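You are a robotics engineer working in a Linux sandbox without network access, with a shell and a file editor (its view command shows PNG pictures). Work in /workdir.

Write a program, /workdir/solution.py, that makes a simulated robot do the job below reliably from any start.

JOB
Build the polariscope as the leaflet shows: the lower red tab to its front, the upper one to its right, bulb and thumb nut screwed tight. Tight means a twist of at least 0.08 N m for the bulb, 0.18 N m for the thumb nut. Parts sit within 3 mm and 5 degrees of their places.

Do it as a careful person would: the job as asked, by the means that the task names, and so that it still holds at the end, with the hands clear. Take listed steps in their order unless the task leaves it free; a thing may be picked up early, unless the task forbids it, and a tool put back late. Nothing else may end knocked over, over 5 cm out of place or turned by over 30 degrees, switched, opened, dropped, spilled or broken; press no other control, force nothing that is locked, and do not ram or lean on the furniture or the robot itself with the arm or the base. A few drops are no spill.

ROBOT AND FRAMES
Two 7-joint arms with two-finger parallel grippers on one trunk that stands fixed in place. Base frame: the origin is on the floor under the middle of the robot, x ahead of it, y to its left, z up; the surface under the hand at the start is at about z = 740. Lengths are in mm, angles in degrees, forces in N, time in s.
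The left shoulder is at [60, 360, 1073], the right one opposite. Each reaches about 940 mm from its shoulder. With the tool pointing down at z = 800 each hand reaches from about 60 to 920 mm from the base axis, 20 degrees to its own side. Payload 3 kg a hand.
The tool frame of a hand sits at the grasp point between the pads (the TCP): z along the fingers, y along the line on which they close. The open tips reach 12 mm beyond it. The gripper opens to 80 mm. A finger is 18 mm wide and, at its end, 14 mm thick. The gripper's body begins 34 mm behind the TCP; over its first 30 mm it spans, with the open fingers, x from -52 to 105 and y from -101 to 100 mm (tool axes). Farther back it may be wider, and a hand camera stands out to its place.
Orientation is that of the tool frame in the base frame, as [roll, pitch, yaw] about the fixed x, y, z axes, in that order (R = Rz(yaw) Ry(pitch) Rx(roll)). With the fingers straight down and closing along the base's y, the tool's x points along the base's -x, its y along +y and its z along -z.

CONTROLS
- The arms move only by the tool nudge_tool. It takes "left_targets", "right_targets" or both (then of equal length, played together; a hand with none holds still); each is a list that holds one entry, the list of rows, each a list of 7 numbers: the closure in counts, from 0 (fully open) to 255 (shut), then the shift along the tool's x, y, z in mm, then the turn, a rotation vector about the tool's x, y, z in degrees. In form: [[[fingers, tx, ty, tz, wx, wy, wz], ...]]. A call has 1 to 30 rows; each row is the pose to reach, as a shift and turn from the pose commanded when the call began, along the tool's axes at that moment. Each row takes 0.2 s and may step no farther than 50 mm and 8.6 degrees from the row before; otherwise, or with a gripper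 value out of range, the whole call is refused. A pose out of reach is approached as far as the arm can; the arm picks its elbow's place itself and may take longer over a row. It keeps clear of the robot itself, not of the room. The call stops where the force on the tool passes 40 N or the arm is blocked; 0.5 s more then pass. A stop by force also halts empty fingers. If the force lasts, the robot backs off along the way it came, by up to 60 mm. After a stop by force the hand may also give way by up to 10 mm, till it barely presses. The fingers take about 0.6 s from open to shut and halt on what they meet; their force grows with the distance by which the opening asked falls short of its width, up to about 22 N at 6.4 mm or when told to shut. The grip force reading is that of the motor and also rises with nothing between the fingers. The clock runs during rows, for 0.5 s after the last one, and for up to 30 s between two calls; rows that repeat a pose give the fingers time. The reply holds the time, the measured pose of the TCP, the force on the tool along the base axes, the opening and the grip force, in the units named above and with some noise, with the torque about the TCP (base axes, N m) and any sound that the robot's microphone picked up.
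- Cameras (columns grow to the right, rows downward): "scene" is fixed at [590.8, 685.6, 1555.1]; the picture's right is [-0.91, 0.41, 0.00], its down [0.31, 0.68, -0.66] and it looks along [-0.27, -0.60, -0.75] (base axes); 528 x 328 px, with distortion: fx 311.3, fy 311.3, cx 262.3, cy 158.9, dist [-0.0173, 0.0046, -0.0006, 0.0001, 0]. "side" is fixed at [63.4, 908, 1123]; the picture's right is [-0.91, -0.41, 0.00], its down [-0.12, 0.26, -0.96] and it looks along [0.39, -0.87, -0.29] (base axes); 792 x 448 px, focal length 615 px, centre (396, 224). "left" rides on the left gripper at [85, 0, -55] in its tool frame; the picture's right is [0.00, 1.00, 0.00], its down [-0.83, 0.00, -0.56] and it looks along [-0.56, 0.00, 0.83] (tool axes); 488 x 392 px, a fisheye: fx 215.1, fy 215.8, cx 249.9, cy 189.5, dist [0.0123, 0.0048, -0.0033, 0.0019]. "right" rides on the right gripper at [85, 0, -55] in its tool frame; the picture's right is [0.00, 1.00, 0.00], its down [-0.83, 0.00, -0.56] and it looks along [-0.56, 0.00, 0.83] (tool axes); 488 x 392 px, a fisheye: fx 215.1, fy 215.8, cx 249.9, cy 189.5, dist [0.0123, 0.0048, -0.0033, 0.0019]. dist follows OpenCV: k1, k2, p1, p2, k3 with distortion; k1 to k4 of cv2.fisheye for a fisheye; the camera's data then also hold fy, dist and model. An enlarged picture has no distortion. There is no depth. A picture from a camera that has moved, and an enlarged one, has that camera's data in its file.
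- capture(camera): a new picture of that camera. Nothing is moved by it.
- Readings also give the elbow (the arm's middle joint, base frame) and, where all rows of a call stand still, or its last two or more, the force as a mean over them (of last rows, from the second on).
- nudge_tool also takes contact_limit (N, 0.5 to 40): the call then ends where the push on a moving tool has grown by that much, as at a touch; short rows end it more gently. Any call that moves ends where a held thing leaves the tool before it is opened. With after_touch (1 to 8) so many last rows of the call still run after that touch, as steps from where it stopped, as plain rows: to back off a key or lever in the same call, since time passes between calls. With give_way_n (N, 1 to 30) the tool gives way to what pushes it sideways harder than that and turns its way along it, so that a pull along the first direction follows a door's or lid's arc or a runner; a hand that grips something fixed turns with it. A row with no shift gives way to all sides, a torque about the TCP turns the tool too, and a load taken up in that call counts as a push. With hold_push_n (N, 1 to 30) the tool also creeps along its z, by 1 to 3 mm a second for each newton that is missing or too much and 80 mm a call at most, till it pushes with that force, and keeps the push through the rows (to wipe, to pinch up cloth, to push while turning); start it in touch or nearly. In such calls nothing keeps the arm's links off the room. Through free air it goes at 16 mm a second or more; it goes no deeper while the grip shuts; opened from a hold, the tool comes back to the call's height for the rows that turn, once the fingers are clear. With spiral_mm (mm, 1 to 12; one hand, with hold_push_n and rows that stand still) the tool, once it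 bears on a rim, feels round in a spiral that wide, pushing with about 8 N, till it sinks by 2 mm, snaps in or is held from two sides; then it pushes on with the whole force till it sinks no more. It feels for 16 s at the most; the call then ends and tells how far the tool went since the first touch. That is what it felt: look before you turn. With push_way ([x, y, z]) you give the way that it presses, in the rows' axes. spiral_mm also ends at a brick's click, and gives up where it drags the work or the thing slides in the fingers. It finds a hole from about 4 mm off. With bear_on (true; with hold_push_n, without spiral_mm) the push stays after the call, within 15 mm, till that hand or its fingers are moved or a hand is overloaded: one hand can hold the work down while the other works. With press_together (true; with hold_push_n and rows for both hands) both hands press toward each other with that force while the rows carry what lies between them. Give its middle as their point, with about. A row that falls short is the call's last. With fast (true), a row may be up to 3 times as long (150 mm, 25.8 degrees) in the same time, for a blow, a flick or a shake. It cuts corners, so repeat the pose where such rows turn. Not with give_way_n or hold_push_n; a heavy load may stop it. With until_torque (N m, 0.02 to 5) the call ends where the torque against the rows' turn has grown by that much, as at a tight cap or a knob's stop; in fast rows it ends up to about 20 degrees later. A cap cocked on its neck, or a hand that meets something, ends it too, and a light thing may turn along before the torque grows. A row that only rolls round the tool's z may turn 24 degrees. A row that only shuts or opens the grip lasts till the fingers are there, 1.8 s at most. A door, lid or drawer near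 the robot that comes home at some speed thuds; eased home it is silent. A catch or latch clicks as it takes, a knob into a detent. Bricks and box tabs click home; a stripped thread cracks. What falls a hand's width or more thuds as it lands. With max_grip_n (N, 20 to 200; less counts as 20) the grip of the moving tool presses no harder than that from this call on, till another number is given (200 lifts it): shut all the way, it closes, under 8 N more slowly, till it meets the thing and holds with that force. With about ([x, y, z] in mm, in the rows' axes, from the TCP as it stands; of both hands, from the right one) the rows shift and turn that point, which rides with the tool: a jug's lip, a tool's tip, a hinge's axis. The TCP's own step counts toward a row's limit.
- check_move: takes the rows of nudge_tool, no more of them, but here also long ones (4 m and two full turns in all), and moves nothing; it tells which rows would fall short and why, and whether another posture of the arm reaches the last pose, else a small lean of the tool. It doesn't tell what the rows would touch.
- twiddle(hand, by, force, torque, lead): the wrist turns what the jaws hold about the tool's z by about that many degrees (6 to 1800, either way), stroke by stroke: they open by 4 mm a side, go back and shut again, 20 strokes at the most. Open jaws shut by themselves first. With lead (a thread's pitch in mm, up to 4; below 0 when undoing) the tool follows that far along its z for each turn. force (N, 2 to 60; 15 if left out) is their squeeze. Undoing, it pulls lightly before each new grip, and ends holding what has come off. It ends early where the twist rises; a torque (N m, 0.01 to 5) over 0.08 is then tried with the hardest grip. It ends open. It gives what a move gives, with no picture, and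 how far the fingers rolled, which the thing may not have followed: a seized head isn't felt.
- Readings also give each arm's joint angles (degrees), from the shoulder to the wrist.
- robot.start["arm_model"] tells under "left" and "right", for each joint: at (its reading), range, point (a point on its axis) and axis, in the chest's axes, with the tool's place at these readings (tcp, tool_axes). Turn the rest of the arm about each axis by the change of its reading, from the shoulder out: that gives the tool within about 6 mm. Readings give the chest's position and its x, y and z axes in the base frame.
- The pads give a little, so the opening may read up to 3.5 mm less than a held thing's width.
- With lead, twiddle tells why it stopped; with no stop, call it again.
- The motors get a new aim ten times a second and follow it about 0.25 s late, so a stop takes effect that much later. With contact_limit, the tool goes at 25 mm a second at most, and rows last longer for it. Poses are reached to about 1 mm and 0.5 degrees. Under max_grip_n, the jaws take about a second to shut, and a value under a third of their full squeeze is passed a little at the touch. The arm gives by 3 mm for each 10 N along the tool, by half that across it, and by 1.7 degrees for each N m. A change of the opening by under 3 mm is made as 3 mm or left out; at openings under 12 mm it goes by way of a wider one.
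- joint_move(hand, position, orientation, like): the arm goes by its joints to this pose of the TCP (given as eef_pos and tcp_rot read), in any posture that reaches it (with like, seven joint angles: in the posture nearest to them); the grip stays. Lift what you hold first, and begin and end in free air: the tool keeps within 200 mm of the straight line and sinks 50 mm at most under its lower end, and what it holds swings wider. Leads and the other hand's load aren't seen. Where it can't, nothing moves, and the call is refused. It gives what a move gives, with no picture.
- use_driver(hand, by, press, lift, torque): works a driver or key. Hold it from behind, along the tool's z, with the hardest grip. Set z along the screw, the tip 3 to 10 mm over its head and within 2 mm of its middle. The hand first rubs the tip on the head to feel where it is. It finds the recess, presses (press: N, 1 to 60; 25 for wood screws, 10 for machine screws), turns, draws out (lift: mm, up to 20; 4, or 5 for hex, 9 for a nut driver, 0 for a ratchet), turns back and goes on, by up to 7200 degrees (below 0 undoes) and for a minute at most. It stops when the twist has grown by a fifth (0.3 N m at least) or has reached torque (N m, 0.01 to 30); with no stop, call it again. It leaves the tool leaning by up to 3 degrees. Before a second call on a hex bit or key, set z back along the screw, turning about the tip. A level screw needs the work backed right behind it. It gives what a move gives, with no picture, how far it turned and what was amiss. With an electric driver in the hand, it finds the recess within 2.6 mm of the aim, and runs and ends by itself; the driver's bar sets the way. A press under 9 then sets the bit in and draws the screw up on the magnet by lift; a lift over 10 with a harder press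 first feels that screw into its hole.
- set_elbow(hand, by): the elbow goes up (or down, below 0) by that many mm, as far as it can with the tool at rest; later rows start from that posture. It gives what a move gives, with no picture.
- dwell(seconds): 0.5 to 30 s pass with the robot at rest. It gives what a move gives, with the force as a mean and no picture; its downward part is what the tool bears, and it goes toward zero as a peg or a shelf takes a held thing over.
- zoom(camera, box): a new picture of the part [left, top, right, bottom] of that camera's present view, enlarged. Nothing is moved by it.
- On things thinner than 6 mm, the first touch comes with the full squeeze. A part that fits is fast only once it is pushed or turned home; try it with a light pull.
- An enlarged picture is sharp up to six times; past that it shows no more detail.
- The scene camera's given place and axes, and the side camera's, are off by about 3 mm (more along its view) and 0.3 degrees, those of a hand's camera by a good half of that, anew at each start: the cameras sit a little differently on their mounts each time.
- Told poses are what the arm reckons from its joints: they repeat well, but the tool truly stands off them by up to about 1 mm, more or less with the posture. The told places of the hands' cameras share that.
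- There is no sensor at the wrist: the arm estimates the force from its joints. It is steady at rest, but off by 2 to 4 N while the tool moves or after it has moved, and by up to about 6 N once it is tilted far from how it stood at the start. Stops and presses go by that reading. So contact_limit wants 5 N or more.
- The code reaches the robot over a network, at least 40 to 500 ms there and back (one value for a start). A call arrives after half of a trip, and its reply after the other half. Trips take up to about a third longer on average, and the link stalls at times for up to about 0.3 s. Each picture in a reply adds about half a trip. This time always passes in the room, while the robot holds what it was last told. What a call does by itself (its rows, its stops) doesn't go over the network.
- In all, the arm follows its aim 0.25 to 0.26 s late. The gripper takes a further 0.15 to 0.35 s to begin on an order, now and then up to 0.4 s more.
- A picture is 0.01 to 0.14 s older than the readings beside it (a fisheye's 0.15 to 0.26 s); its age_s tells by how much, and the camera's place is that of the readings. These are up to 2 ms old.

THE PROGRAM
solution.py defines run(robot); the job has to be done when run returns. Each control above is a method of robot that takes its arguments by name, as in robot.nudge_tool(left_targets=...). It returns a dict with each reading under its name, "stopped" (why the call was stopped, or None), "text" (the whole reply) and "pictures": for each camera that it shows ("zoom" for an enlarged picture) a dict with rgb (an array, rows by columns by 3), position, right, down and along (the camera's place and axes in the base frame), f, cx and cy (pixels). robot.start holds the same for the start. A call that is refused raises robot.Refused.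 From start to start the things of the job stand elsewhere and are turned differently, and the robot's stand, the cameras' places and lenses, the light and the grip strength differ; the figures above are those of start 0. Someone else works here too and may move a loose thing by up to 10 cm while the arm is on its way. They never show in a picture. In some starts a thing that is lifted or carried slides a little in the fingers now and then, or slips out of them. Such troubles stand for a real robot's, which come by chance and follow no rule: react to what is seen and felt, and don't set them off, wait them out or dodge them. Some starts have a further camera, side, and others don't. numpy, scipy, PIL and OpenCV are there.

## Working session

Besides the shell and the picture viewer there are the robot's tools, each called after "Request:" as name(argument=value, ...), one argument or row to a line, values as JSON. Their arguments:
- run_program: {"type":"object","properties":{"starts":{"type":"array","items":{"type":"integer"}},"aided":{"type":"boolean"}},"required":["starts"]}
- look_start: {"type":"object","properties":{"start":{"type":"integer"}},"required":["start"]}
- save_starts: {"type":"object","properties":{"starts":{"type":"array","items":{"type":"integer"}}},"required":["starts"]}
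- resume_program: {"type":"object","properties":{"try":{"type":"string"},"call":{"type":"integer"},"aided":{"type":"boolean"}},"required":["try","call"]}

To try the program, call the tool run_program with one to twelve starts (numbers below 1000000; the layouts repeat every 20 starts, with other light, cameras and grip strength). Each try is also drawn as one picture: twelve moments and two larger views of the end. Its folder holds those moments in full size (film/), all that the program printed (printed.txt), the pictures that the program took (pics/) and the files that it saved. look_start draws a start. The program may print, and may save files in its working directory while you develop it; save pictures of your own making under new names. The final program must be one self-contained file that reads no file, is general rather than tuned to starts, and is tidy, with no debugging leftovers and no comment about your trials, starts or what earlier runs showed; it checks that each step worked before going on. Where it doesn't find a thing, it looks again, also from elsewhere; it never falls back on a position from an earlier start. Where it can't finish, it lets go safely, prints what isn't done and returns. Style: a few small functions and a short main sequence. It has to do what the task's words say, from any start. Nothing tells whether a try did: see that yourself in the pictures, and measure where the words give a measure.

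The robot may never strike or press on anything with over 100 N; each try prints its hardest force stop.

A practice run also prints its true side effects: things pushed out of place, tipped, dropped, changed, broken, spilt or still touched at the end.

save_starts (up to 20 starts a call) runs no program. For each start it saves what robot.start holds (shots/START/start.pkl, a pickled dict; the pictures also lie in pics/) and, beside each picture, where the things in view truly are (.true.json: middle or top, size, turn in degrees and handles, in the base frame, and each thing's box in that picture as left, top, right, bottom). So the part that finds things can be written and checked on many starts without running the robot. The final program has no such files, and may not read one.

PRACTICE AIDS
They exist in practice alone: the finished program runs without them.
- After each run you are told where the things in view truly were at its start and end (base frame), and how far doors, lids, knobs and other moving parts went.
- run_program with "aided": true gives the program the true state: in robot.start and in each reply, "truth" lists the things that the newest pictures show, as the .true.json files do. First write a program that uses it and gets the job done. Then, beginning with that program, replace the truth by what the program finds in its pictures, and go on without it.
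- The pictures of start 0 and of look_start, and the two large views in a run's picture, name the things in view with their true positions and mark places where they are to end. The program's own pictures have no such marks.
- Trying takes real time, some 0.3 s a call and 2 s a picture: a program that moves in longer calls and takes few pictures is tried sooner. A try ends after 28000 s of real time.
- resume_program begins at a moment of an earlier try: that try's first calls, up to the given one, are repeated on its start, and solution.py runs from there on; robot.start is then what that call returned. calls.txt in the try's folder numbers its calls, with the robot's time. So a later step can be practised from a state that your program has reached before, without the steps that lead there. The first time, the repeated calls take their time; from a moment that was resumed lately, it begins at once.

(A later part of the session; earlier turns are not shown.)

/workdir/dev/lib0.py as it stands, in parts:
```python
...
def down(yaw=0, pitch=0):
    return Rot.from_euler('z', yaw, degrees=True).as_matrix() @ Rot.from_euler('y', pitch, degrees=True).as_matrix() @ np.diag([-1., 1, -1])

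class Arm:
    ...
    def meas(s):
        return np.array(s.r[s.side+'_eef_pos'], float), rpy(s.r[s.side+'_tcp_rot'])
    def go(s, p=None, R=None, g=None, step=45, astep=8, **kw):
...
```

View /workdir/pics/leaf.png

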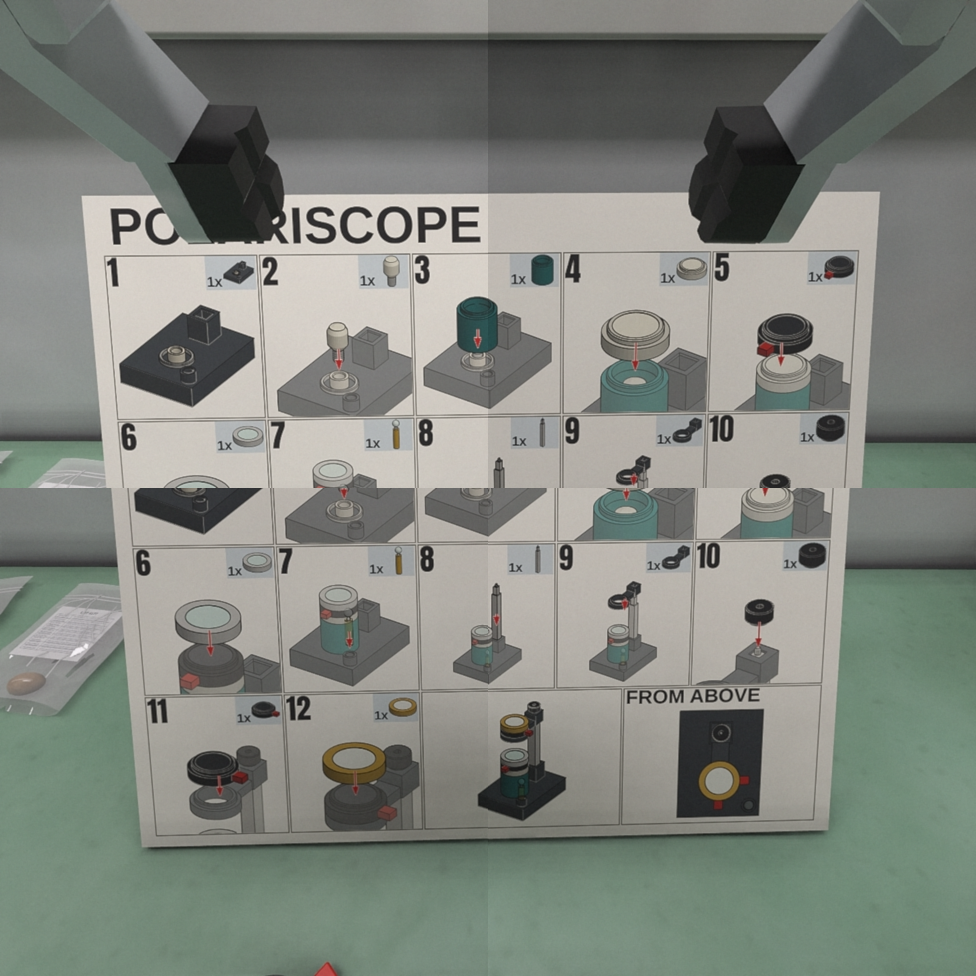

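View /workdir/runs/002_start0/pics/009_zoom.png

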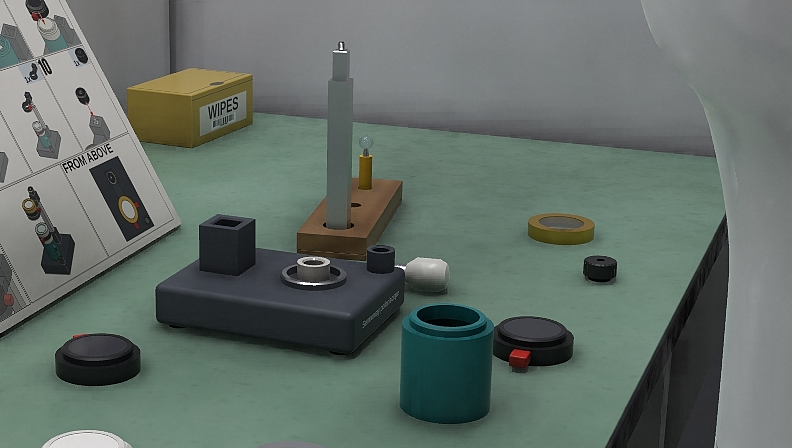

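```bash
cd /workdir; python3 -c "
from PIL import Image
import json,glob,pickle
for part in range(2):
    W=Image.new('RGB',(528*3,328*4))
    for k in range(10):
        s=part*10+k
        W.paste(Image.open(f'shots/{s}/pics/000_scene.png'),((k%3)*528,(k//3)*328))
    W.save(f'pics/scenes{part}.png')
for s in range(20):
    T={}
    for f in glob.glob(f'shots/{s}/pics/*.true.json'):
        for t in json.load(open(f))['things']:
            T[(t['name'],tuple(t['centre']))]=t
    st=pickle.load(open(f'shots/{s}/start.pkl','rb'))
    print('---',s,list(st['pictures']),st['left_eef_pos'],st['left_tcp_rot'],st['right_eef_pos'],st['right_tcp_rot'],st['chest position'], st['pictures']['scene']['position'])
    print('; '.join(f\"{k[0]} {[int(c) for c in k[1]]} y{int(t['yaw'])} t{t['tilt']}\" for k,t in sorted(T.items())))
"
```

```text
--- 0 ['scene', 'right', 'left', 'side'] [598.8, 195.0, 1081.3] [180.0, 0.0, 180.0] [473.2, -281.2, 1082.2] [180.0, 0.0, -180.0] [-0.1, 0.2, 1073.0] [ 590.8  685.6 1555.1]
bulb [399, -134, 753] y98 t90; conoscope rod [516, -331, 779] y-80 t0; diffuser ring [471, 254, 749] y77 t0; filter arm [459, 405, 753] y-2 t0; lamp housing [310, 74, 771] y14 t0; leaflet [735, 9, 873] y-89 t0; magnifier ring [328, -325, 746] y165 t0; parts rack [506, -272, 750] y-80 t0; polariscope base [470, -30, 775] y-90 t0; polarising filter [283, -36, 749] y-179 t0; polarising filter [549, 109, 749] y47 t0; sample bag [792, 365, 750] y-96 t0; square column [495, -208, 833] y-80 t0; stage ring [358, 214, 746] y-137 t0; thumb nut [272, -220, 748] y24 t0
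--- 1 ['scene', 'right', 'left', 'side'] [579.3, 209.4, 1003.8] [180.0, 0.0, -180.0] [505.8, -262.9, 1052.8] [180.0, 0.0, -180.0] [-0.0, 0.1, 1073.0] [ -19.9  939.5 1571.2]
bulb [440, -168, 753] y116 t90; conoscope rod [524, -345, 779] y-98 t0; diffuser ring [633, 203, 749] y134 t0; filter arm [408, 295, 753] y-109 t0; lamp housing [507, 83, 771] y-178 t0; leaflet [710, -149, 873] y-94 t0; magnifier ring [293, -23, 746] y-103 t0; parts rack [532, -285, 750] y-98 t0; polariscope base [470, -30, 775] y-90 t0; polarising filter [326, -212, 749] y-4 t0; polarising filter [391, 125, 749] y-14 t0; sample bag [792, 365, 750] y-96 t0; sample bag [800, 490, 750] y-83 t0; square column [541, -221, 833] y-98 t0; stage ring [289, 95, 746] y-126 t0; thumb nut [414, -250, 748] y-125 t0
--- 2 ['scene', 'right', 'left', 'side'] [492.2, 276.7, 1028.4] [180.0, 0.0, -179.9] [569.8, -213.0, 1063.8] [180.0, 0.0, 180.0] [-0.0, 0.0, 1073.0] [ 825.8  703.1 1411.9]
bulb [452, -143, 753] y-101 t90; conoscope rod [624, -289, 779] y-87 t0; diffuser ring [435, 276, 749] y65 t0; filter arm [620, 403, 753] y-78 t0; lamp housing [653, 8, 771] y-174 t0; leaflet [811, -63, 873] y-93 t0; magnifier ring [352, -27, 746] y84 t0; parts rack [620, -229, 750] y-87 t0; polariscope base [520, -30, 775] y-90 t0; polarising filter [363, 109, 749] y-82 t0; polarising filter [594, 299, 749] y65 t0; sample bag [842, 365, 750] y-96 t0; square column [617, -164, 833] y-87 t0; stage ring [613, 126, 746] y96 t0; thumb nut [549, -268, 748] y-155 t0
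--- 3 ['scene', 'right', 'left', 'side'] [611.4, 18.1, 1039.8] [-180.0, 0.1, -180.0] [448.2, -467.2, 1038.9] [180.0, 0.0, -180.0] [-0.1, -0.1, 1073.2] [ 188.7  641.4 1393.1]
bulb [579, -368, 772] y-74 t0; conoscope rod [596, -425, 779] y-74 t0; diffuser ring [686, 216, 749] y-24 t0; filter arm [342, 196, 753] y-160 t0; lamp housing [712, 78, 771] y-90 t0; leaflet [799, -219, 873] y-89 t0; magnifier ring [397, -419, 746] y168 t0; parts rack [579, -368, 750] y-74 t0; polariscope base [520, -130, 775] y-90 t0; polarising filter [539, 30, 749] y-58 t0; polarising filter [644, -10, 749] y173 t0; sample bag [842, 265, 750] y-96 t0; square column [560, -305, 833] y-74 t0; stage ring [443, 200, 746] y118 t0; thumb nut [458, -492, 748] y-70 t0
--- 4 ['scene', 'right', 'left', 'side'] [479.7, 72.1, 1026.9] [-180.0, 0.0, 180.0] [506.8, -400.9, 1017.5] [-180.0, 0.0, 180.0] [-0.0, -0.0, 1073.0] [ 998.5  175.1 1675.9]
bulb [629, -274, 772] y-73 t0; conoscope rod [647, -331, 779] y-73 t0; diffuser ring [418, 226, 749] y-155 t0; filter arm [629, 235, 753] y-47 t0; lamp housing [476, -46, 771] y176 t0; magnifier ring [678, -474, 746] y-129 t0; parts rack [629, -274, 750] y-73 t0; polariscope base [620, -80, 775] y-90 t0; polarising filter [479, -134, 749] y-86 t0; polarising filter [508, 70, 749] y87 t0; square column [609, -212, 833] y-73 t0; stage ring [610, 89, 746] y-4 t0; thumb nut [573, -500, 748] y-2 t0
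--- 5 ['scene', 'right', 'left', 'side'] [488.7, 229.8, 1073.3] [179.9, 0.0, -180.0] [456.4, -270.3, 1043.1] [-179.9, 0.1, -179.9] [-0.0, 0.1, 1072.8] [ 758.9  750.7 1480.5]
bulb [637, -126, 753] y25 t90; conoscope rod [615, -324, 779] y-82 t0; diffuser ring [485, 263, 749] y115 t0; filter arm [625, 428, 753] y119 t0; lamp housing [713, 253, 771] y137 t0; magnifier ring [425, -389, 746] y-61 t0; parts rack [606, -265, 750] y-82 t0; polariscope base [570, -30, 775] y-90 t0; polarising filter [367, -137, 749] y-114 t0; polarising filter [540, 146, 749] y166 t0; square column [597, -201, 833] y-82 t0; stage ring [405, 46, 746] y-72 t0; thumb nut [422, -294, 748] y14 t0
--- 6 ['scene', 'right', 'left', 'side'] [575.4, 183.5, 1065.7] [-180.0, 0.0, -180.0] [516.5, -257.7, 1017.2] [179.9, 0.0, 179.9] [-0.0, -0.2, 1073.0] [ 928.7  503.4 1546.9]
bulb [614, -165, 772] y-103 t0; conoscope rod [601, -224, 779] y-103 t0; diffuser ring [669, 259, 749] y-161 t0; filter arm [701, 360, 753] y74 t0; lamp housing [660, 167, 771] y-17 t0; leaflet [856, 67, 873] y-90 t0; magnifier ring [734, -253, 746] y-28 t0; parts rack [614, -165, 750] y-103 t0; polariscope base [620, 20, 775] y-90 t0; polarising filter [417, -39, 749] y-141 t0; polarising filter [508, 163, 749] y-108 t0; square column [629, -102, 833] y-103 t0; stage ring [550, 306, 746] y-87 t0; thumb nut [483, -360, 748] y137 t0
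--- 7 ['scene', 'right', 'left', 'side'] [487.7, 183.2, 1035.9] [-180.0, 0.0, 179.9] [607.5, -261.6, 1066.1] [-180.0, 0.0, -180.0] [0.1, 0.1, 1073.0] [ 952.3 -494.  1648.3]
bulb [687, -208, 772] y-79 t0; conoscope rod [698, -267, 779] y-79 t0; diffuser ring [679, 177, 749] y159 t0; filter arm [659, 454, 753] y58 t0; lamp housing [439, -50, 771] y-48 t0; leaflet [879, 6, 873] y-84 t0; magnifier ring [675, -401, 746] y43 t0; parts rack [687, -208, 750] y-79 t0; polariscope base [620, 20, 775] y-90 t0; polarising filter [447, 180, 749] y-164 t0; polarising filter [516, -191, 749] y142 t0; square column [675, -144, 833] y-79 t0; stage ring [438, 356, 746] y-101 t0; thumb nut [512, -354, 748] y1 t0
--- 8 ['scene', 'right', 'left', 'side'] [609.4, 217.2, 1062.5] [-180.0, 0.0, 179.9] [617.0, -267.4, 1004.3] [-180.0, 0.0, -180.0] [-0.1, 0.0, 1072.9] [ 153.2  615.4 1511. ]
bulb [519, -123, 753] y-137 t90; conoscope rod [600, -275, 779] y-90 t0; diffuser ring [371, 107, 749] y4 t0; filter arm [404, 313, 753] y-104 t0; lamp housing [614, 248, 771] y-109 t0; leaflet [817, 8, 873] y-83 t0; magnifier ring [405, -360, 746] y151 t0; parts rack [600, -215, 750] y-90 t0; polariscope base [570, 20, 775] y-90 t0; polarising filter [518, 201, 749] y9 t0; polarising filter [607, -392, 749] y162 t0; square column [600, -150, 833] y-90 t0; stage ring [641, 139, 746] y91 t0; thumb nut [485, -240, 748] y78 t0; wipe box [910, -500, 770] y-94 t0
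--- 9 ['scene', 'right', 'left', 'side'] [511.3, 114.2, 1006.2] [179.9, 0.1, 179.8] [439.1, -278.2, 1087.3] [-180.0, 0.0, 180.0] [-0.0, -0.1, 1073.3] [  24.7  641.2 1365.9]
bulb [505, -216, 772] y-66 t0; conoscope rod [530, -271, 779] y-66 t0; diffuser ring [385, 283, 749] y68 t0; filter arm [527, 308, 753] y164 t0; lamp housing [648, 297, 771] y130 t0; leaflet [748, -28, 873] y-88 t0; magnifier ring [630, -318, 746] y-39 t0; parts rack [505, -216, 750] y-66 t0; polariscope base [520, -30, 775] y-90 t0; polarising filter [346, -59, 749] y175 t0; polarising filter [379, 42, 749] y-59 t0; square column [479, -157, 833] y-66 t0; stage ring [506, 100, 746] y32 t0; thumb nut [434, -440, 748] y176 t0
--- 10 ['scene', 'right', 'left', 'side'] [407.6, 48.9, 1096.5] [-179.9, 0.0, 180.0] [459.9, -326.4, 1069.0] [-179.9, 0.1, -180.0] [-0.0, 0.1, 1073.2] [ 136.   629.3 1515.4]
bulb [543, -191, 753] y-94 t90; conoscope rod [549, -372, 779] y-91 t0; diffuser ring [477, 195, 749] y-11 t0; filter arm [540, 309, 753] y83 t0; lamp housing [549, 49, 771] y33 t0; magnifier ring [353, -383, 746] y12 t0; parts rack [550, -312, 750] y-91 t0; polariscope base [520, -80, 775] y-90 t0; polarising filter [350, -26, 749] y43 t0; polarising filter [416, -201, 749] y161 t0; square column [552, -247, 833] y-91 t0; stage ring [313, 197, 746] y91 t0; thumb nut [439, -398, 748] y-34 t0
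--- 11 ['scene', 'right', 'left', 'side'] [529.2, 127.4, 1097.5] [-180.0, -0.1, 179.9] [435.0, -277.9, 1052.1] [-180.0, 0.0, 179.8] [-0.0, 0.1, 1073.0] [ -89.2   -7.1 1507.6]
bulb [537, -150, 753] y-93 t90; conoscope rod [613, -346, 779] y-84 t0; diffuser ring [592, 95, 749] y68 t0; filter arm [646, 216, 753] y94 t0; lamp housing [507, 212, 771] y-117 t0; leaflet [788, -148, 873] y-83 t0; magnifier ring [321, -206, 746] y135 t0; parts rack [607, -286, 750] y-84 t0; polariscope base [520, -30, 775] y-90 t0; polarising filter [340, 94, 749] y8 t0; polarising filter [503, -366, 749] y81 t0; square column [600, -222, 833] y-84 t0; stage ring [398, 225, 746] y48 t0; thumb nut [438, -217, 748] y109 t0
--- 12 ['scene', 'right', 'left', 'side'] [578.0, 203.1, 1019.1] [180.0, -0.1, 180.0] [508.8, -252.9, 1066.4] [180.0, 0.0, 179.9] [-0.0, 0.0, 1073.1] [ 110.   953.9 1672.6]
bulb [583, -154, 772] y-94 t0; conoscope rod [579, -214, 779] y-94 t0; diffuser ring [665, 273, 749] y-95 t0; filter arm [536, 322, 753] y135 t0; lamp housing [639, 162, 771] y-110 t0; leaflet [849, 85, 873] y-84 t0; magnifier ring [489, -387, 746] y-180 t0; parts rack [583, -154, 750] y-94 t0; polariscope base [570, 20, 775] y-90 t0; polarising filter [530, 158, 749] y-133 t0; polarising filter [757, -196, 749] y169 t0; square column [588, -90, 833] y-94 t0; stage ring [390, 215, 746] y171 t0; thumb nut [520, -291, 748] y112 t0
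--- 13 ['scene', 'right', 'left', 'side'] [588.7, 101.7, 1054.0] [-180.0, 0.0, -180.0] [516.1, -281.9, 1034.2] [180.0, 0.0, -180.0] [0.1, 0.1, 1073.1] [ 653.6  897.8 1724.5]
bulb [642, -236, 772] y-80 t0; conoscope rod [653, -295, 779] y-80 t0; diffuser ring [375, 206, 749] y-10 t0; filter arm [628, 274, 753] y127 t0; lamp housing [466, 97, 771] y-32 t0; leaflet [843, -93, 873] y-94 t0; magnifier ring [492, -256, 746] y-128 t0; parts rack [642, -236, 750] y-80 t0; polariscope base [570, -30, 775] y-90 t0; polarising filter [381, -399, 749] y154 t0; polarising filter [425, -59, 749] y-88 t0; square column [631, -172, 833] y-80 t0; stage ring [590, 100, 746] y-125 t0; thumb nut [628, -421, 748] y-38 t0
--- 14 ['scene', 'right', 'left', 'side'] [405.7, 63.8, 1066.4] [-179.9, 0.0, -180.0] [489.4, -329.1, 1060.4] [-180.0, -0.1, 180.0] [0.0, -0.1, 1072.8] [ 943.7  220.2 1691.1]
bulb [648, -183, 753] y89 t90; conoscope rod [632, -352, 779] y-92 t0; diffuser ring [492, 271, 749] y50 t0; filter arm [601, 45, 753] y-95 t0; lamp housing [590, 262, 771] y-131 t0; magnifier ring [486, -226, 746] y-151 t0; parts rack [634, -292, 750] y-92 t0; polariscope base [570, -80, 775] y-90 t0; polarising filter [391, -18, 749] y176 t0; polarising filter [673, -462, 749] y-13 t0; square column [637, -227, 833] y-92 t0; stage ring [619, 162, 746] y-160 t0; thumb nut [557, -423, 748] y-121 t0
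--- 15 ['scene', 'right', 'left', 'side'] [545.0, 250.5, 1001.9] [-180.0, 0.1, 180.0] [500.7, -193.5, 1054.6] [180.0, 0.0, 180.0] [0.1, 0.0, 1072.9] [  -7.9  741.8 1477. ]
bulb [451, -88, 753] y105 t90; conoscope rod [514, -271, 779] y-95 t0; diffuser ring [525, 273, 749] y29 t0; filter arm [400, 395, 753] y-173 t0; lamp housing [516, 166, 771] y-20 t0; leaflet [721, 68, 873] y-86 t0; magnifier ring [546, -409, 746] y127 t0; parts rack [520, -211, 750] y-95 t0; polariscope base [470, 20, 775] y-90 t0; polarising filter [300, -319, 749] y179 t0; polarising filter [322, 75, 749] y-24 t0; sample bag [792, 415, 750] y-96 t0; square column [525, -147, 833] y-95 t0; stage ring [326, 234, 746] y162 t0; thumb nut [295, -93, 748] y-136 t0
--- 16 ['scene', 'right', 'left', 'side'] [500.4, 159.7, 1039.0] [180.0, -0.1, 180.0] [575.2, -226.9, 1053.2] [180.0, 0.0, 180.0] [-0.1, -0.1, 1072.9] [ -91.    -7.4 1505.2]
bulb [553, -377, 753] y-24 t90; conoscope rod [534, -319, 779] y-71 t0; diffuser ring [656, 205, 749] y-36 t0; filter arm [408, 328, 753] y70 t0; lamp housing [570, 350, 771] y-32 t0; leaflet [775, -136, 873] y-79 t0; magnifier ring [385, -74, 746] y162 t0; parts rack [514, -263, 750] y-71 t0; polariscope base [520, -30, 775] y-90 t0; polarising filter [347, -177, 749] y23 t0; polarising filter [375, 69, 749] y-88 t0; square column [493, -201, 833] y-71 t0; stage ring [462, 143, 746] y-84 t0; thumb nut [405, -354, 748] y-132 t0
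--- 17 ['scene', 'right', 'left', 'side'] [571.9, 179.9, 1073.0] [-180.0, 0.0, 179.9] [414.3, -323.3, 1016.4] [-179.9, 0.0, -179.8] [0.1, 0.1, 1072.9] [ 693.8 -554.3 1652.9]
bulb [550, -241, 772] y-82 t0; conoscope rod [559, -300, 779] y-82 t0; diffuser ring [471, 131, 749] y154 t0; filter arm [491, 273, 753] y122 t0; lamp housing [601, 116, 771] y-150 t0; leaflet [812, -4, 873] y-95 t0; magnifier ring [374, -444, 746] y-5 t0; parts rack [550, -241, 750] y-82 t0; polariscope base [520, -30, 775] y-90 t0; polarising filter [365, 186, 749] y-174 t0; polarising filter [379, -189, 749] y17 t0; square column [541, -176, 833] y-82 t0; stage ring [630, 237, 746] y-88 t0; thumb nut [470, -412, 748] y-37 t0
--- 18 ['scene', 'right', 'left', 'side'] [464.1, 259.1, 1097.8] [-180.0, 0.0, -180.0] [551.9, -167.2, 1026.5] [180.0, 0.0, -180.0] [0.1, 0.0, 1073.0] [ 131.9  782.  1552.7]
bulb [651, 1, 753] y-96 t90; conoscope rod [550, -260, 779] y-90 t0; diffuser ring [359, -52, 749] y68 t0; filter arm [435, 427, 753] y-7 t0; lamp housing [558, 142, 771] y-166 t0; leaflet [804, 2, 873] y-94 t0; magnifier ring [442, -135, 746] y-89 t0; parts rack [550, -200, 750] y-90 t0; polariscope base [520, 20, 775] y-90 t0; polarising filter [367, 103, 749] y-92 t0; polarising filter [673, -334, 749] y-77 t0; square column [550, -135, 833] y-90 t0; stage ring [458, 285, 746] y150 t0; thumb nut [381, -173, 748] y-83 t0
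--- 19 ['scene', 'right', 'left', 'side'] [585.2, 267.0, 1023.3] [180.0, 0.0, -180.0] [609.4, -195.6, 1093.7] [179.9, 0.1, -180.0] [-0.1, 0.1, 1073.0] [  72.3  765.2 1471. ]
bulb [661, -105, 753] y-23 t90; conoscope rod [586, -227, 779] y-91 t0; diffuser ring [615, 322, 749] y6 t0; filter arm [655, 470, 753] y11 t0; lamp housing [626, 204, 771] y173 t0; leaflet [811, 58, 873] y-90 t0; magnifier ring [423, -218, 746] y-89 t0; parts rack [588, -167, 750] y-91 t0; polariscope base [570, 70, 775] y-90 t0; polarising filter [396, 82, 749] y179 t0; polarising filter [470, -71, 749] y89 t0; sample bag [892, 465, 750] y-96 t0; square column [589, -102, 833] y-91 t0; stage ring [436, 206, 746] y-69 t0; thumb nut [519, -201, 748] y-132 t0
```

View /workdir/pics/scenes0.png

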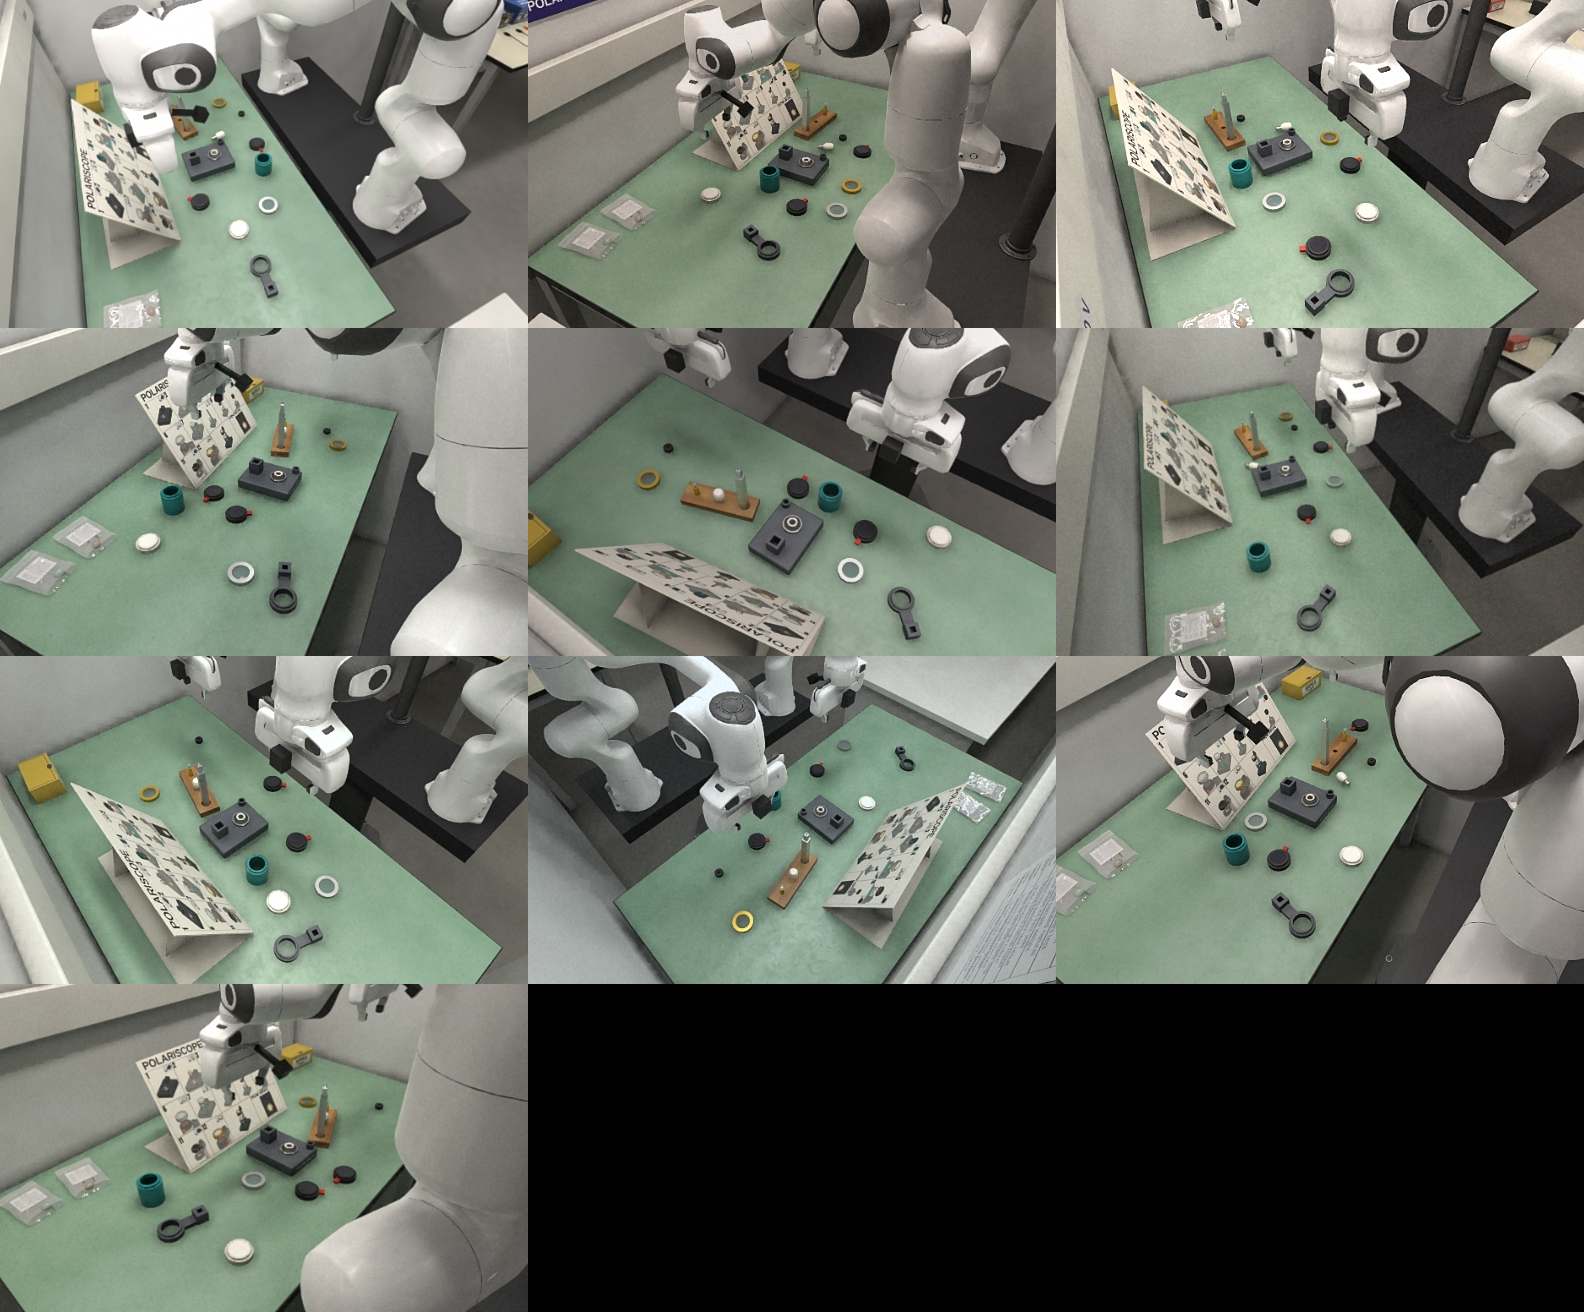

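View /workdir/pics/scenes1.png

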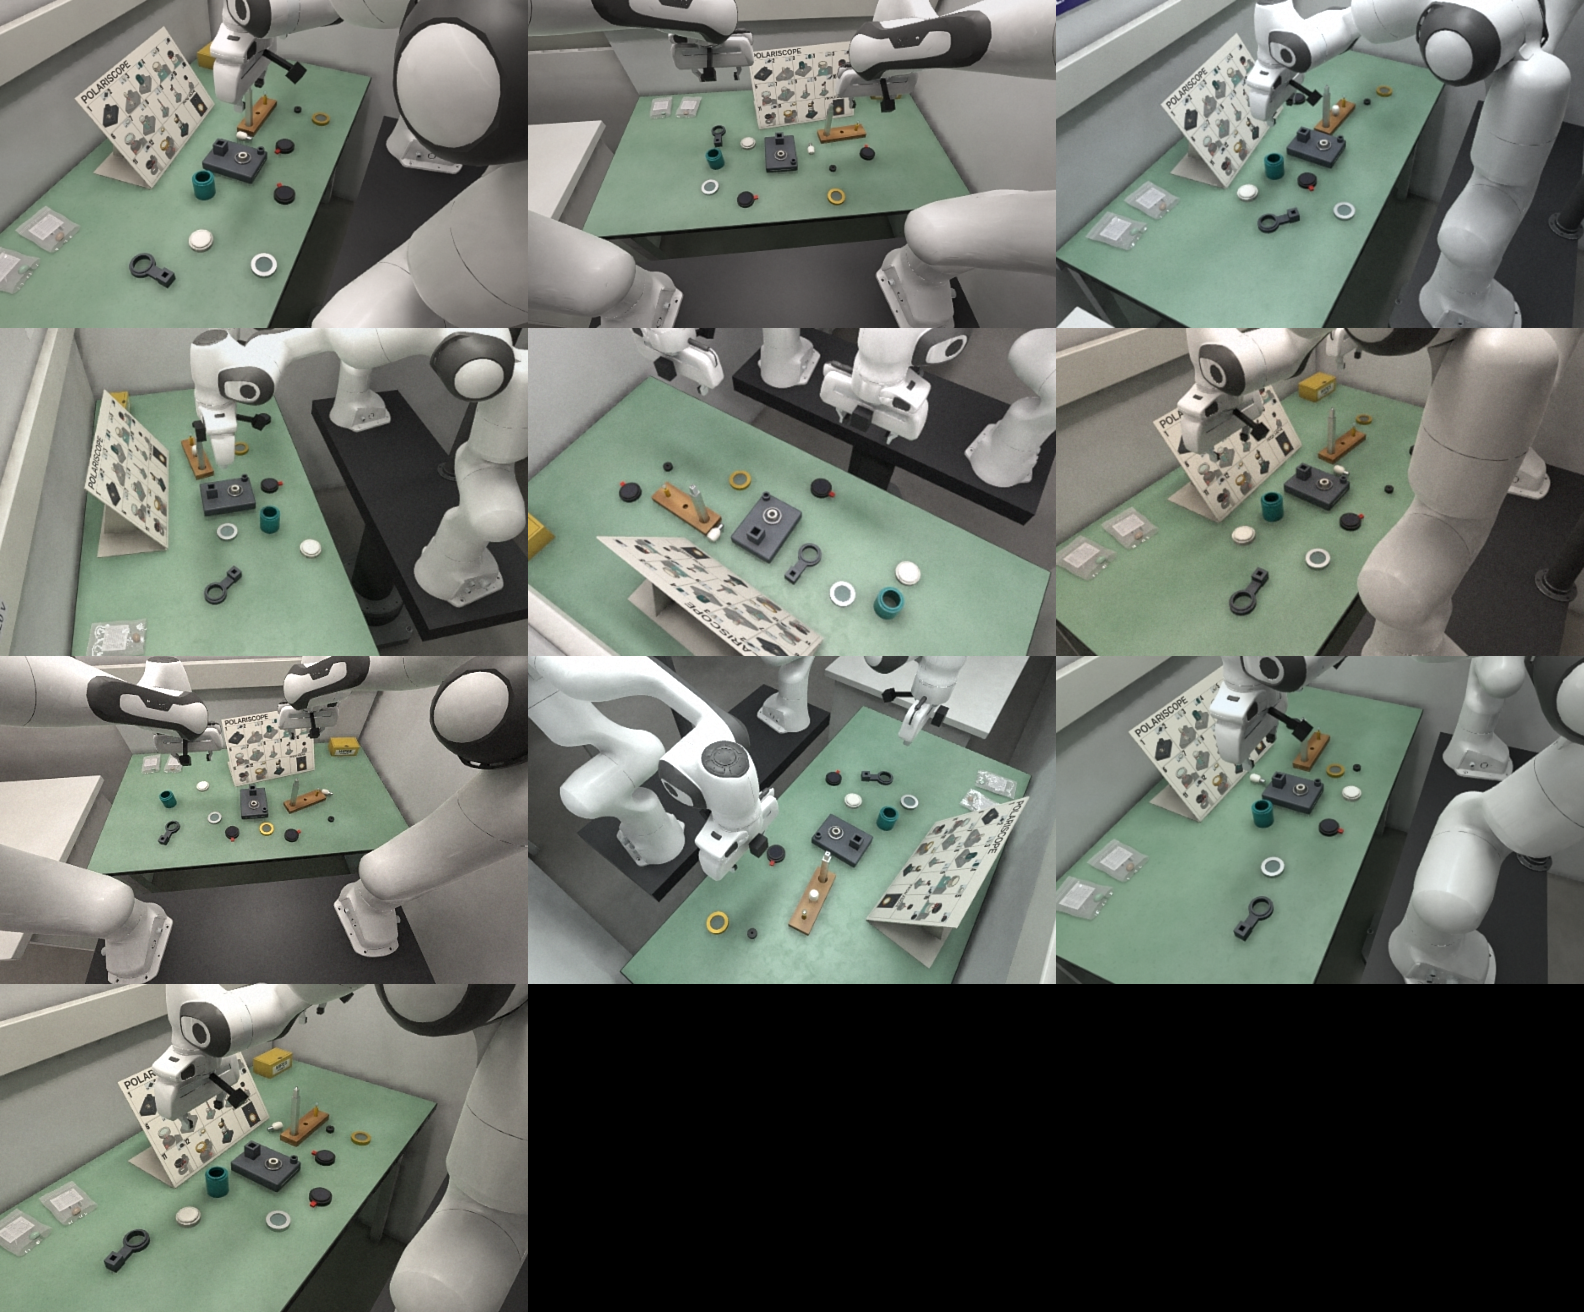

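View /workdir/runs/002_start0/film.png

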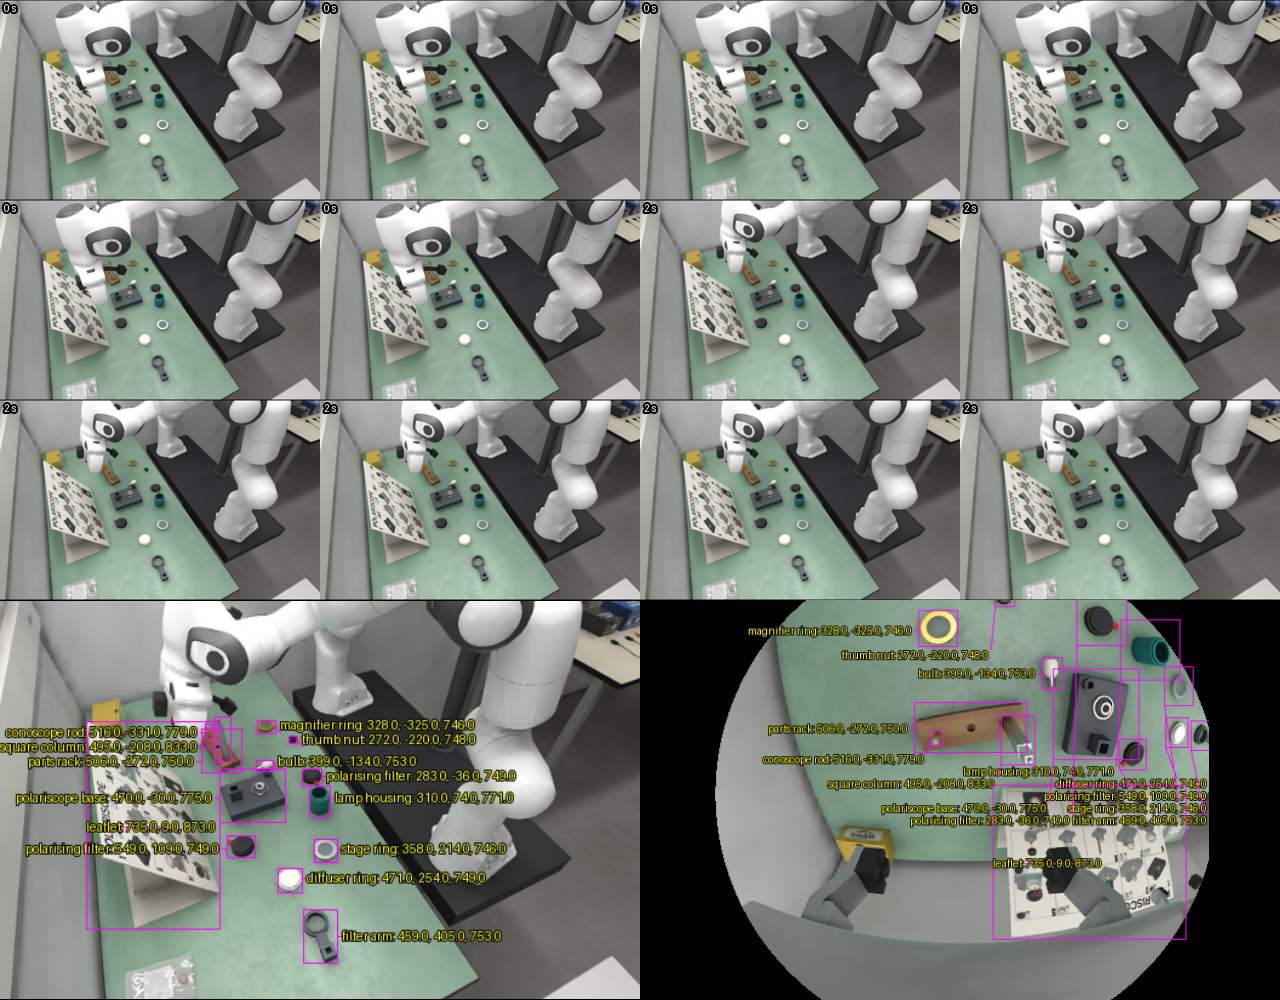

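```bash
cd /workdir; cat >> dev/lib0.py <<'EOF'

CAM_T = np.array([85., 0, -55]); CAM_A = np.array([-0.5622, 0, 0.827])
def fish(cam, P):
    d = np.array(P, float) - cam['position']
    x, y, z = d @ cam['right'], d @ cam['down'], d @ cam['along']
    r = np.hypot(x, y); th = np.arctan2(r, z); k = cam['dist']
    td = th*(1 + k[0]*th**2 + k[1]*th**4 + k[2]*th**6 + k[3]*th**8)
    return np.array([cam['cx'] + cam['f']*td*x/max(r,1e-9), cam['cy'] + cam['fy']*td*y/max(r,1e-9)])
def look(arm, P, dist, yaw=0, elev=56, half=40, g=None, off=0):
    """camera axis elev degrees below the horizon, heading yaw"""
    R = down(yaw, elev - 55.8 + off)
    a = Rot.from_euler('z', yaw, degrees=True).apply([np.cos(np.radians(elev)), 0, -np.sin(np.radians(elev))])
    tcp = np.array(P) - a*dist - R @ CAM_T
    r = arm.go(tcp, R, g)
    p, Rm = arm.meas()
    if r['stopped'] or np.linalg.norm(p - tcp) > 3: print('short', r['stopped'], p, tcp)
    return zoom_at(arm, P, half)
def zoom_at(arm, P, half):
    p, R = arm.meas()
    cam = dict(arm.robot.start['pictures'][arm.side])
    cam.update(position=p + R @ CAM_T, right=R[:,1], along=R @ CAM_A, down=np.cross(R @ CAM_A, R[:,1]))
    u = fish(cam, P); h = half/np.linalg.norm(P - cam['position'])*cam['f']
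    return arm.robot.zoom(camera=arm.side, box=[float(u[0]-h), float(u[1]-h), float(u[0]+h), float(u[1]+h)])
EOF
cat dev/lib0.py > solution.py; cat >> solution.py <<'EOF'

def run(robot):
    print(robot.start.get('truth'))
    L = Arm(robot, 'left'); R_ = Arm(robot, 'right')
    L.go([590, 9, 1060], down(0, -20))
    L.go([640, 9, 960], down(0, -20))
    # leaflet face: from (640, z 745) to (790, z 1005)
    for zf in (0.72, 0.45, 0.18):
        for y in (150, 9, -130):
            zoom_at(L, np.array([640+150*zf, y, 745+260*zf]), 85)
    L.go([500, 9, 1000], down(0, 0))
    look(L, [470,-30,775], 230, 0, 56, 100)
    look(L, [445,-30,775], 170, 0, 56, 50)
    look(L, [520,-30,800], 160, 0, 56, 35)
    look(L, [470,-30,775], 230, 0, 90, 100)
    look(L, [445,-30,775], 170, 0, 90, 50)
    zoom_at(L, np.array([520,-30,800.]), 35)
    L.go([480, 100, 1000], down(0, 0))
    for P in ([310,74,771],[471,254,749],[358,214,746],[459,405,753],[549,109,749]):
        h = 65 if P[1]==405 else 45
        look(L, P, 190, 0, 90, h)
        look(L, P, 190, 0, 45, h)
        L.go(L.p+[0,0,60])
    L.go([480, 300, 1050], down(0, 0))
    for P in ([399,-134,753],[272,-220,748],[328,-325,746],[516,-331,779]):
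        look(R_, P, 190, 0, 90, 40)
        look(R_, P, 190, 0, 45, 40)
        R_.go(R_.p+[0,0,100])
    R_.go([420,-208,1020], down(0,0))
    look(R_, [495,-208,900], 170, 0, 56, 35)
    look(R_, [495,-208,830], 280, 0, 45, 100)
    zoom_at(R_, np.array([495,-208,770.]), 40)
EOF
```

```text
(no output)
```

Request:
run_program(
  starts=[0],
  aided=true,
)

```text
start 0: the program ran to its end; ended at 70 s after 76 calls; force stops 1, the hardest at 65 N; side effects: none; picture: runs/003_start0/film.png
truly, at the start (base frame, mm): lamp housing middle [310.0, 74.0, 771.0], turned 14.0 degrees; diffuser ring middle [471.0, 254.0, 749.0], turned 77.0 degrees; polarising filter middle [549.0, 109.0, 749.0], turned 47.0 degrees; stage ring middle [358.0, 214.0, 746.0], turned -137.0 degrees; conoscope rod middle [516.0, -331.0, 779.0], turned -80.0 degrees; square column middle [495.0, -208.0, 833.0], turned -80.0 degrees; filter arm middle [459.0, 405.0, 753.0], turned -2.0 degrees; polarising filter middle [283.0, -36.0, 749.0], turned -179.0 degrees; magnifier ring middle [328.0, -325.0, 746.0], turned 165.0 degrees; bulb middle [399.0, -134.0, 753.0], turned 98.0 degrees; thumb nut middle [272.0, -220.0, 748.0], turned 24.0 degrees; parts rack middle [506.0, -272.0, 750.0], turned -80.0 degrees; leaflet middle [735.0, 9.0, 873.0], turned -89.0 degrees; polariscope base middle [470.0, -30.0, 775.0], turned -90.0 degrees; sample bag middle [792.0, 365.0, 750.0], turned -96.0 degrees
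truly, at the end (base frame, mm): lamp housing middle [310.0, 74.0, 771.0], turned 14.0 degrees; diffuser ring middle [471.0, 254.0, 749.0], turned 77.0 degrees; polarising filter middle [549.0, 109.0, 749.0], turned 47.0 degrees; stage ring middle [358.0, 214.0, 746.0], turned -137.0 degrees; conoscope rod middle [516.0, -331.0, 779.0], turned -80.0 degrees; square column middle [494.0, -208.0, 833.0], turned -81.0 degrees; filter arm middle [531.0, 379.0, 753.0], turned -11.0 degrees; polarising filter middle [283.0, -36.0, 749.0], turned -179.0 degrees; magnifier ring middle [328.0, -325.0, 746.0], turned 165.0 degrees; bulb middle [399.0, -134.0, 753.0], turned 98.0 degrees; thumb nut middle [272.0, -220.0, 748.0], turned 24.0 degrees; parts rack middle [506.0, -272.0, 750.0], turned -80.0 degrees; polariscope base middle [470.0, -30.0, 775.0], turned -90.0 degrees; leaflet middle [735.0, 9.0, 873.0], turned -88.0 degrees; sample bag middle [792.0, 365.0, 750.0], turned -96.0 degrees; sample bag middle [800.0, 490.0, 750.0], turned -83.0 degrees
 812.0]}, {'name': 'square column', 'centre': [495.0, -208.0, 833.0], 'size': [18.0, 18.0, 174.0], 'yaw': -80.0, 'tilt': 0, 'foot_top_z': [746.0, 920.0]}, {'name': 'filter arm', 'centre': [459.0, 405.0, 753.0], 'size': [58.0, 113.0, 26.0], 'yaw': -2.0, 'tilt': 0, 'foot_top_z': [740.0, 766.0]}, {'name': 'polarising filter', 'centre': [283.0, -36.0, 749.0], 'size': [58.0, 71.0, 18.0], 'yaw': -179.0, 'tilt': 0, 'foot_top_z': [740.0, 757.0]}, {'name': 'magnifier ring', 'centre': [328.0, -325.0, 746.0], 'size': [58.0, 58.0, 12.0], 'yaw': 165.0, 'tilt': 0, 'foot_top_z': [740.0, 752.0]}, {'name': 'bulb', 'centre': [399.0, -134.0, 753.0], 'size': [26.0, 26.0, 52.0], 'yaw': 98.0, 'tilt': 90, 'foot_top_z': [735.0, 771.0]}, {'name': 'thumb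 nut', 'centre': [272.0, -220.0, 748.0], 'size': [26.0, 26.0, 16.0], 'yaw': 24.0, 'tilt': 0, 'foot_top_z': [740.0, 756.0]}, {'name': 'parts rack', 'centre': [506.0, -272.0, 750.0], 'size': [190.0, 60.0, 21.0], 'yaw': -80.0, 'tilt': 0, 'foot_top_z': [740.0, 761.0]}, {'name': 'leaflet', 'centre': [735.0, 9.0, 873.0], 'size': [420.0, 193.0, 265.0], 'yaw': -89.0, 'tilt': 0, 'foot_top_z': [740.0, 1005.0]}, {'name': 'polariscope base', 'centre': [470.0, -30.0, 775.0], 'size': [116.0, 156.0, 70.0], 'yaw': -90.0, 'tilt': 0, 'foot_top_z': [740.0, 810.0]}, {'name': 'sample bag', 'centre': [792.0, 365.0, 750.0], 'size': [90.0, 130.0, 20.0], 'yaw': -96.0, 'tilt': 0, 'foot_top_z': [740.0, 760.0]}]
short None [498.4 404.2 794.6] [498.38726303 405.         849.7334813 ]
short None [418.3 405.  792.8] [418.45010019 405.         849.25190138]
short None [587.6 109.  789. ] [588.38726303 109.         845.7334813 ]
short None [508.  109.3 789.3] [508.45010019 109.         845.25190138]
short stopped in row 7 (right hand): the force on the tool passed its limit at 65 N (the readings are from after the stop); the commanded pose is now the measured one [ 439.9 -140.6  862.3] [ 438.38726303 -134.          849.7334813 ]
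short None [ 262.  -219.5  844.5] [ 231.45010019 -220.          844.25190138]
short None [ 390.5 -323.5  800.7] [ 367.38726303 -325.          842.7334813 ]
short None [ 314.2 -324.8  824. ] [ 287.45010019 -325.          842.25190138]
short None [ 580.7 -330.6  778.1] [ 555.38726303 -331.          875.7334813 ]
short None [ 503.7 -330.5  800.6] [ 475.45010019 -331.          875.25190138]
short None [ 544.6 -208.2  904.5] [ 484.74470273 -208.          985.64001704]
short None [ 457.  -208.8  936.3] [ 390.81048988 -208.          989.89151168]
```

```bash
cd /workdir; cat > dev/sheet.py <<'EOF'
import sys, glob
from PIL import Image, ImageDraw
def sheet(files, out, cols=3, size=488, rot=180):
    rows=(len(files)+cols-1)//cols
    W=Image.new('RGB',(cols*size,rows*size))
    for k,f in enumerate(files):
        im=Image.open(f).convert('RGB')
        if rot: im=im.rotate(rot)
        s=size/max(im.size); im=im.resize((int(im.width*s),int(im.height*s)),Image.LANCZOS)
        ImageDraw.Draw(im).text((4,4),f.split('/')[-1],fill=(255,255,0))
        W.paste(im,((k%cols)*size,(k//cols)*size))
    W.save(out)
if __name__=='__main__':
    d,a,b,out=sys.argv[1:5]
    fs=sorted(glob.glob(f'runs/{d}/pics/*zoom.png'))[int(a):int(b)]
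    sheet(fs,f'pics/{out}.png',*[int(x) for x in sys.argv[5:]])
EOF
python3 dev/sheet.py 003_start0 0 9 a; python3 dev/sheet.py 003_start0 9 15 b;  python3 dev/sheet.py 003_start0 15 25 c 4 380; cat runs/003_start0/calls.txt | sed -n 20,50p
```

```text
20 9.8 s zoom
21 10.8 s nudge_tool
22 10.8 s zoom
23 10.9 s zoom
24 13.2 s nudge_tool
25 15.6 s nudge_tool
26 15.6 s zoom
27 17.5 s nudge_tool
28 17.5 s zoom
29 18.5 s nudge_tool
30 20.4 s nudge_tool
31 20.5 s zoom
32 22.5 s nudge_tool
33 22.5 s zoom
34 23.5 s nudge_tool
35 25.3 s nudge_tool
36 25.3 s zoom
37 28.3 s nudge_tool
38 28.3 s zoom
39 29.1 s nudge_tool
40 32.2 s nudge_tool
41 32.2 s zoom
42 34.9 s nudge_tool
43 35.0 s zoom
44 37.2 s nudge_tool
45 39.5 s nudge_tool
46 39.5 s zoom
47 41.3 s nudge_tool
48 41.4 s zoom
49 42.4 s nudge_tool
50 44.1 s nudge_tool
```

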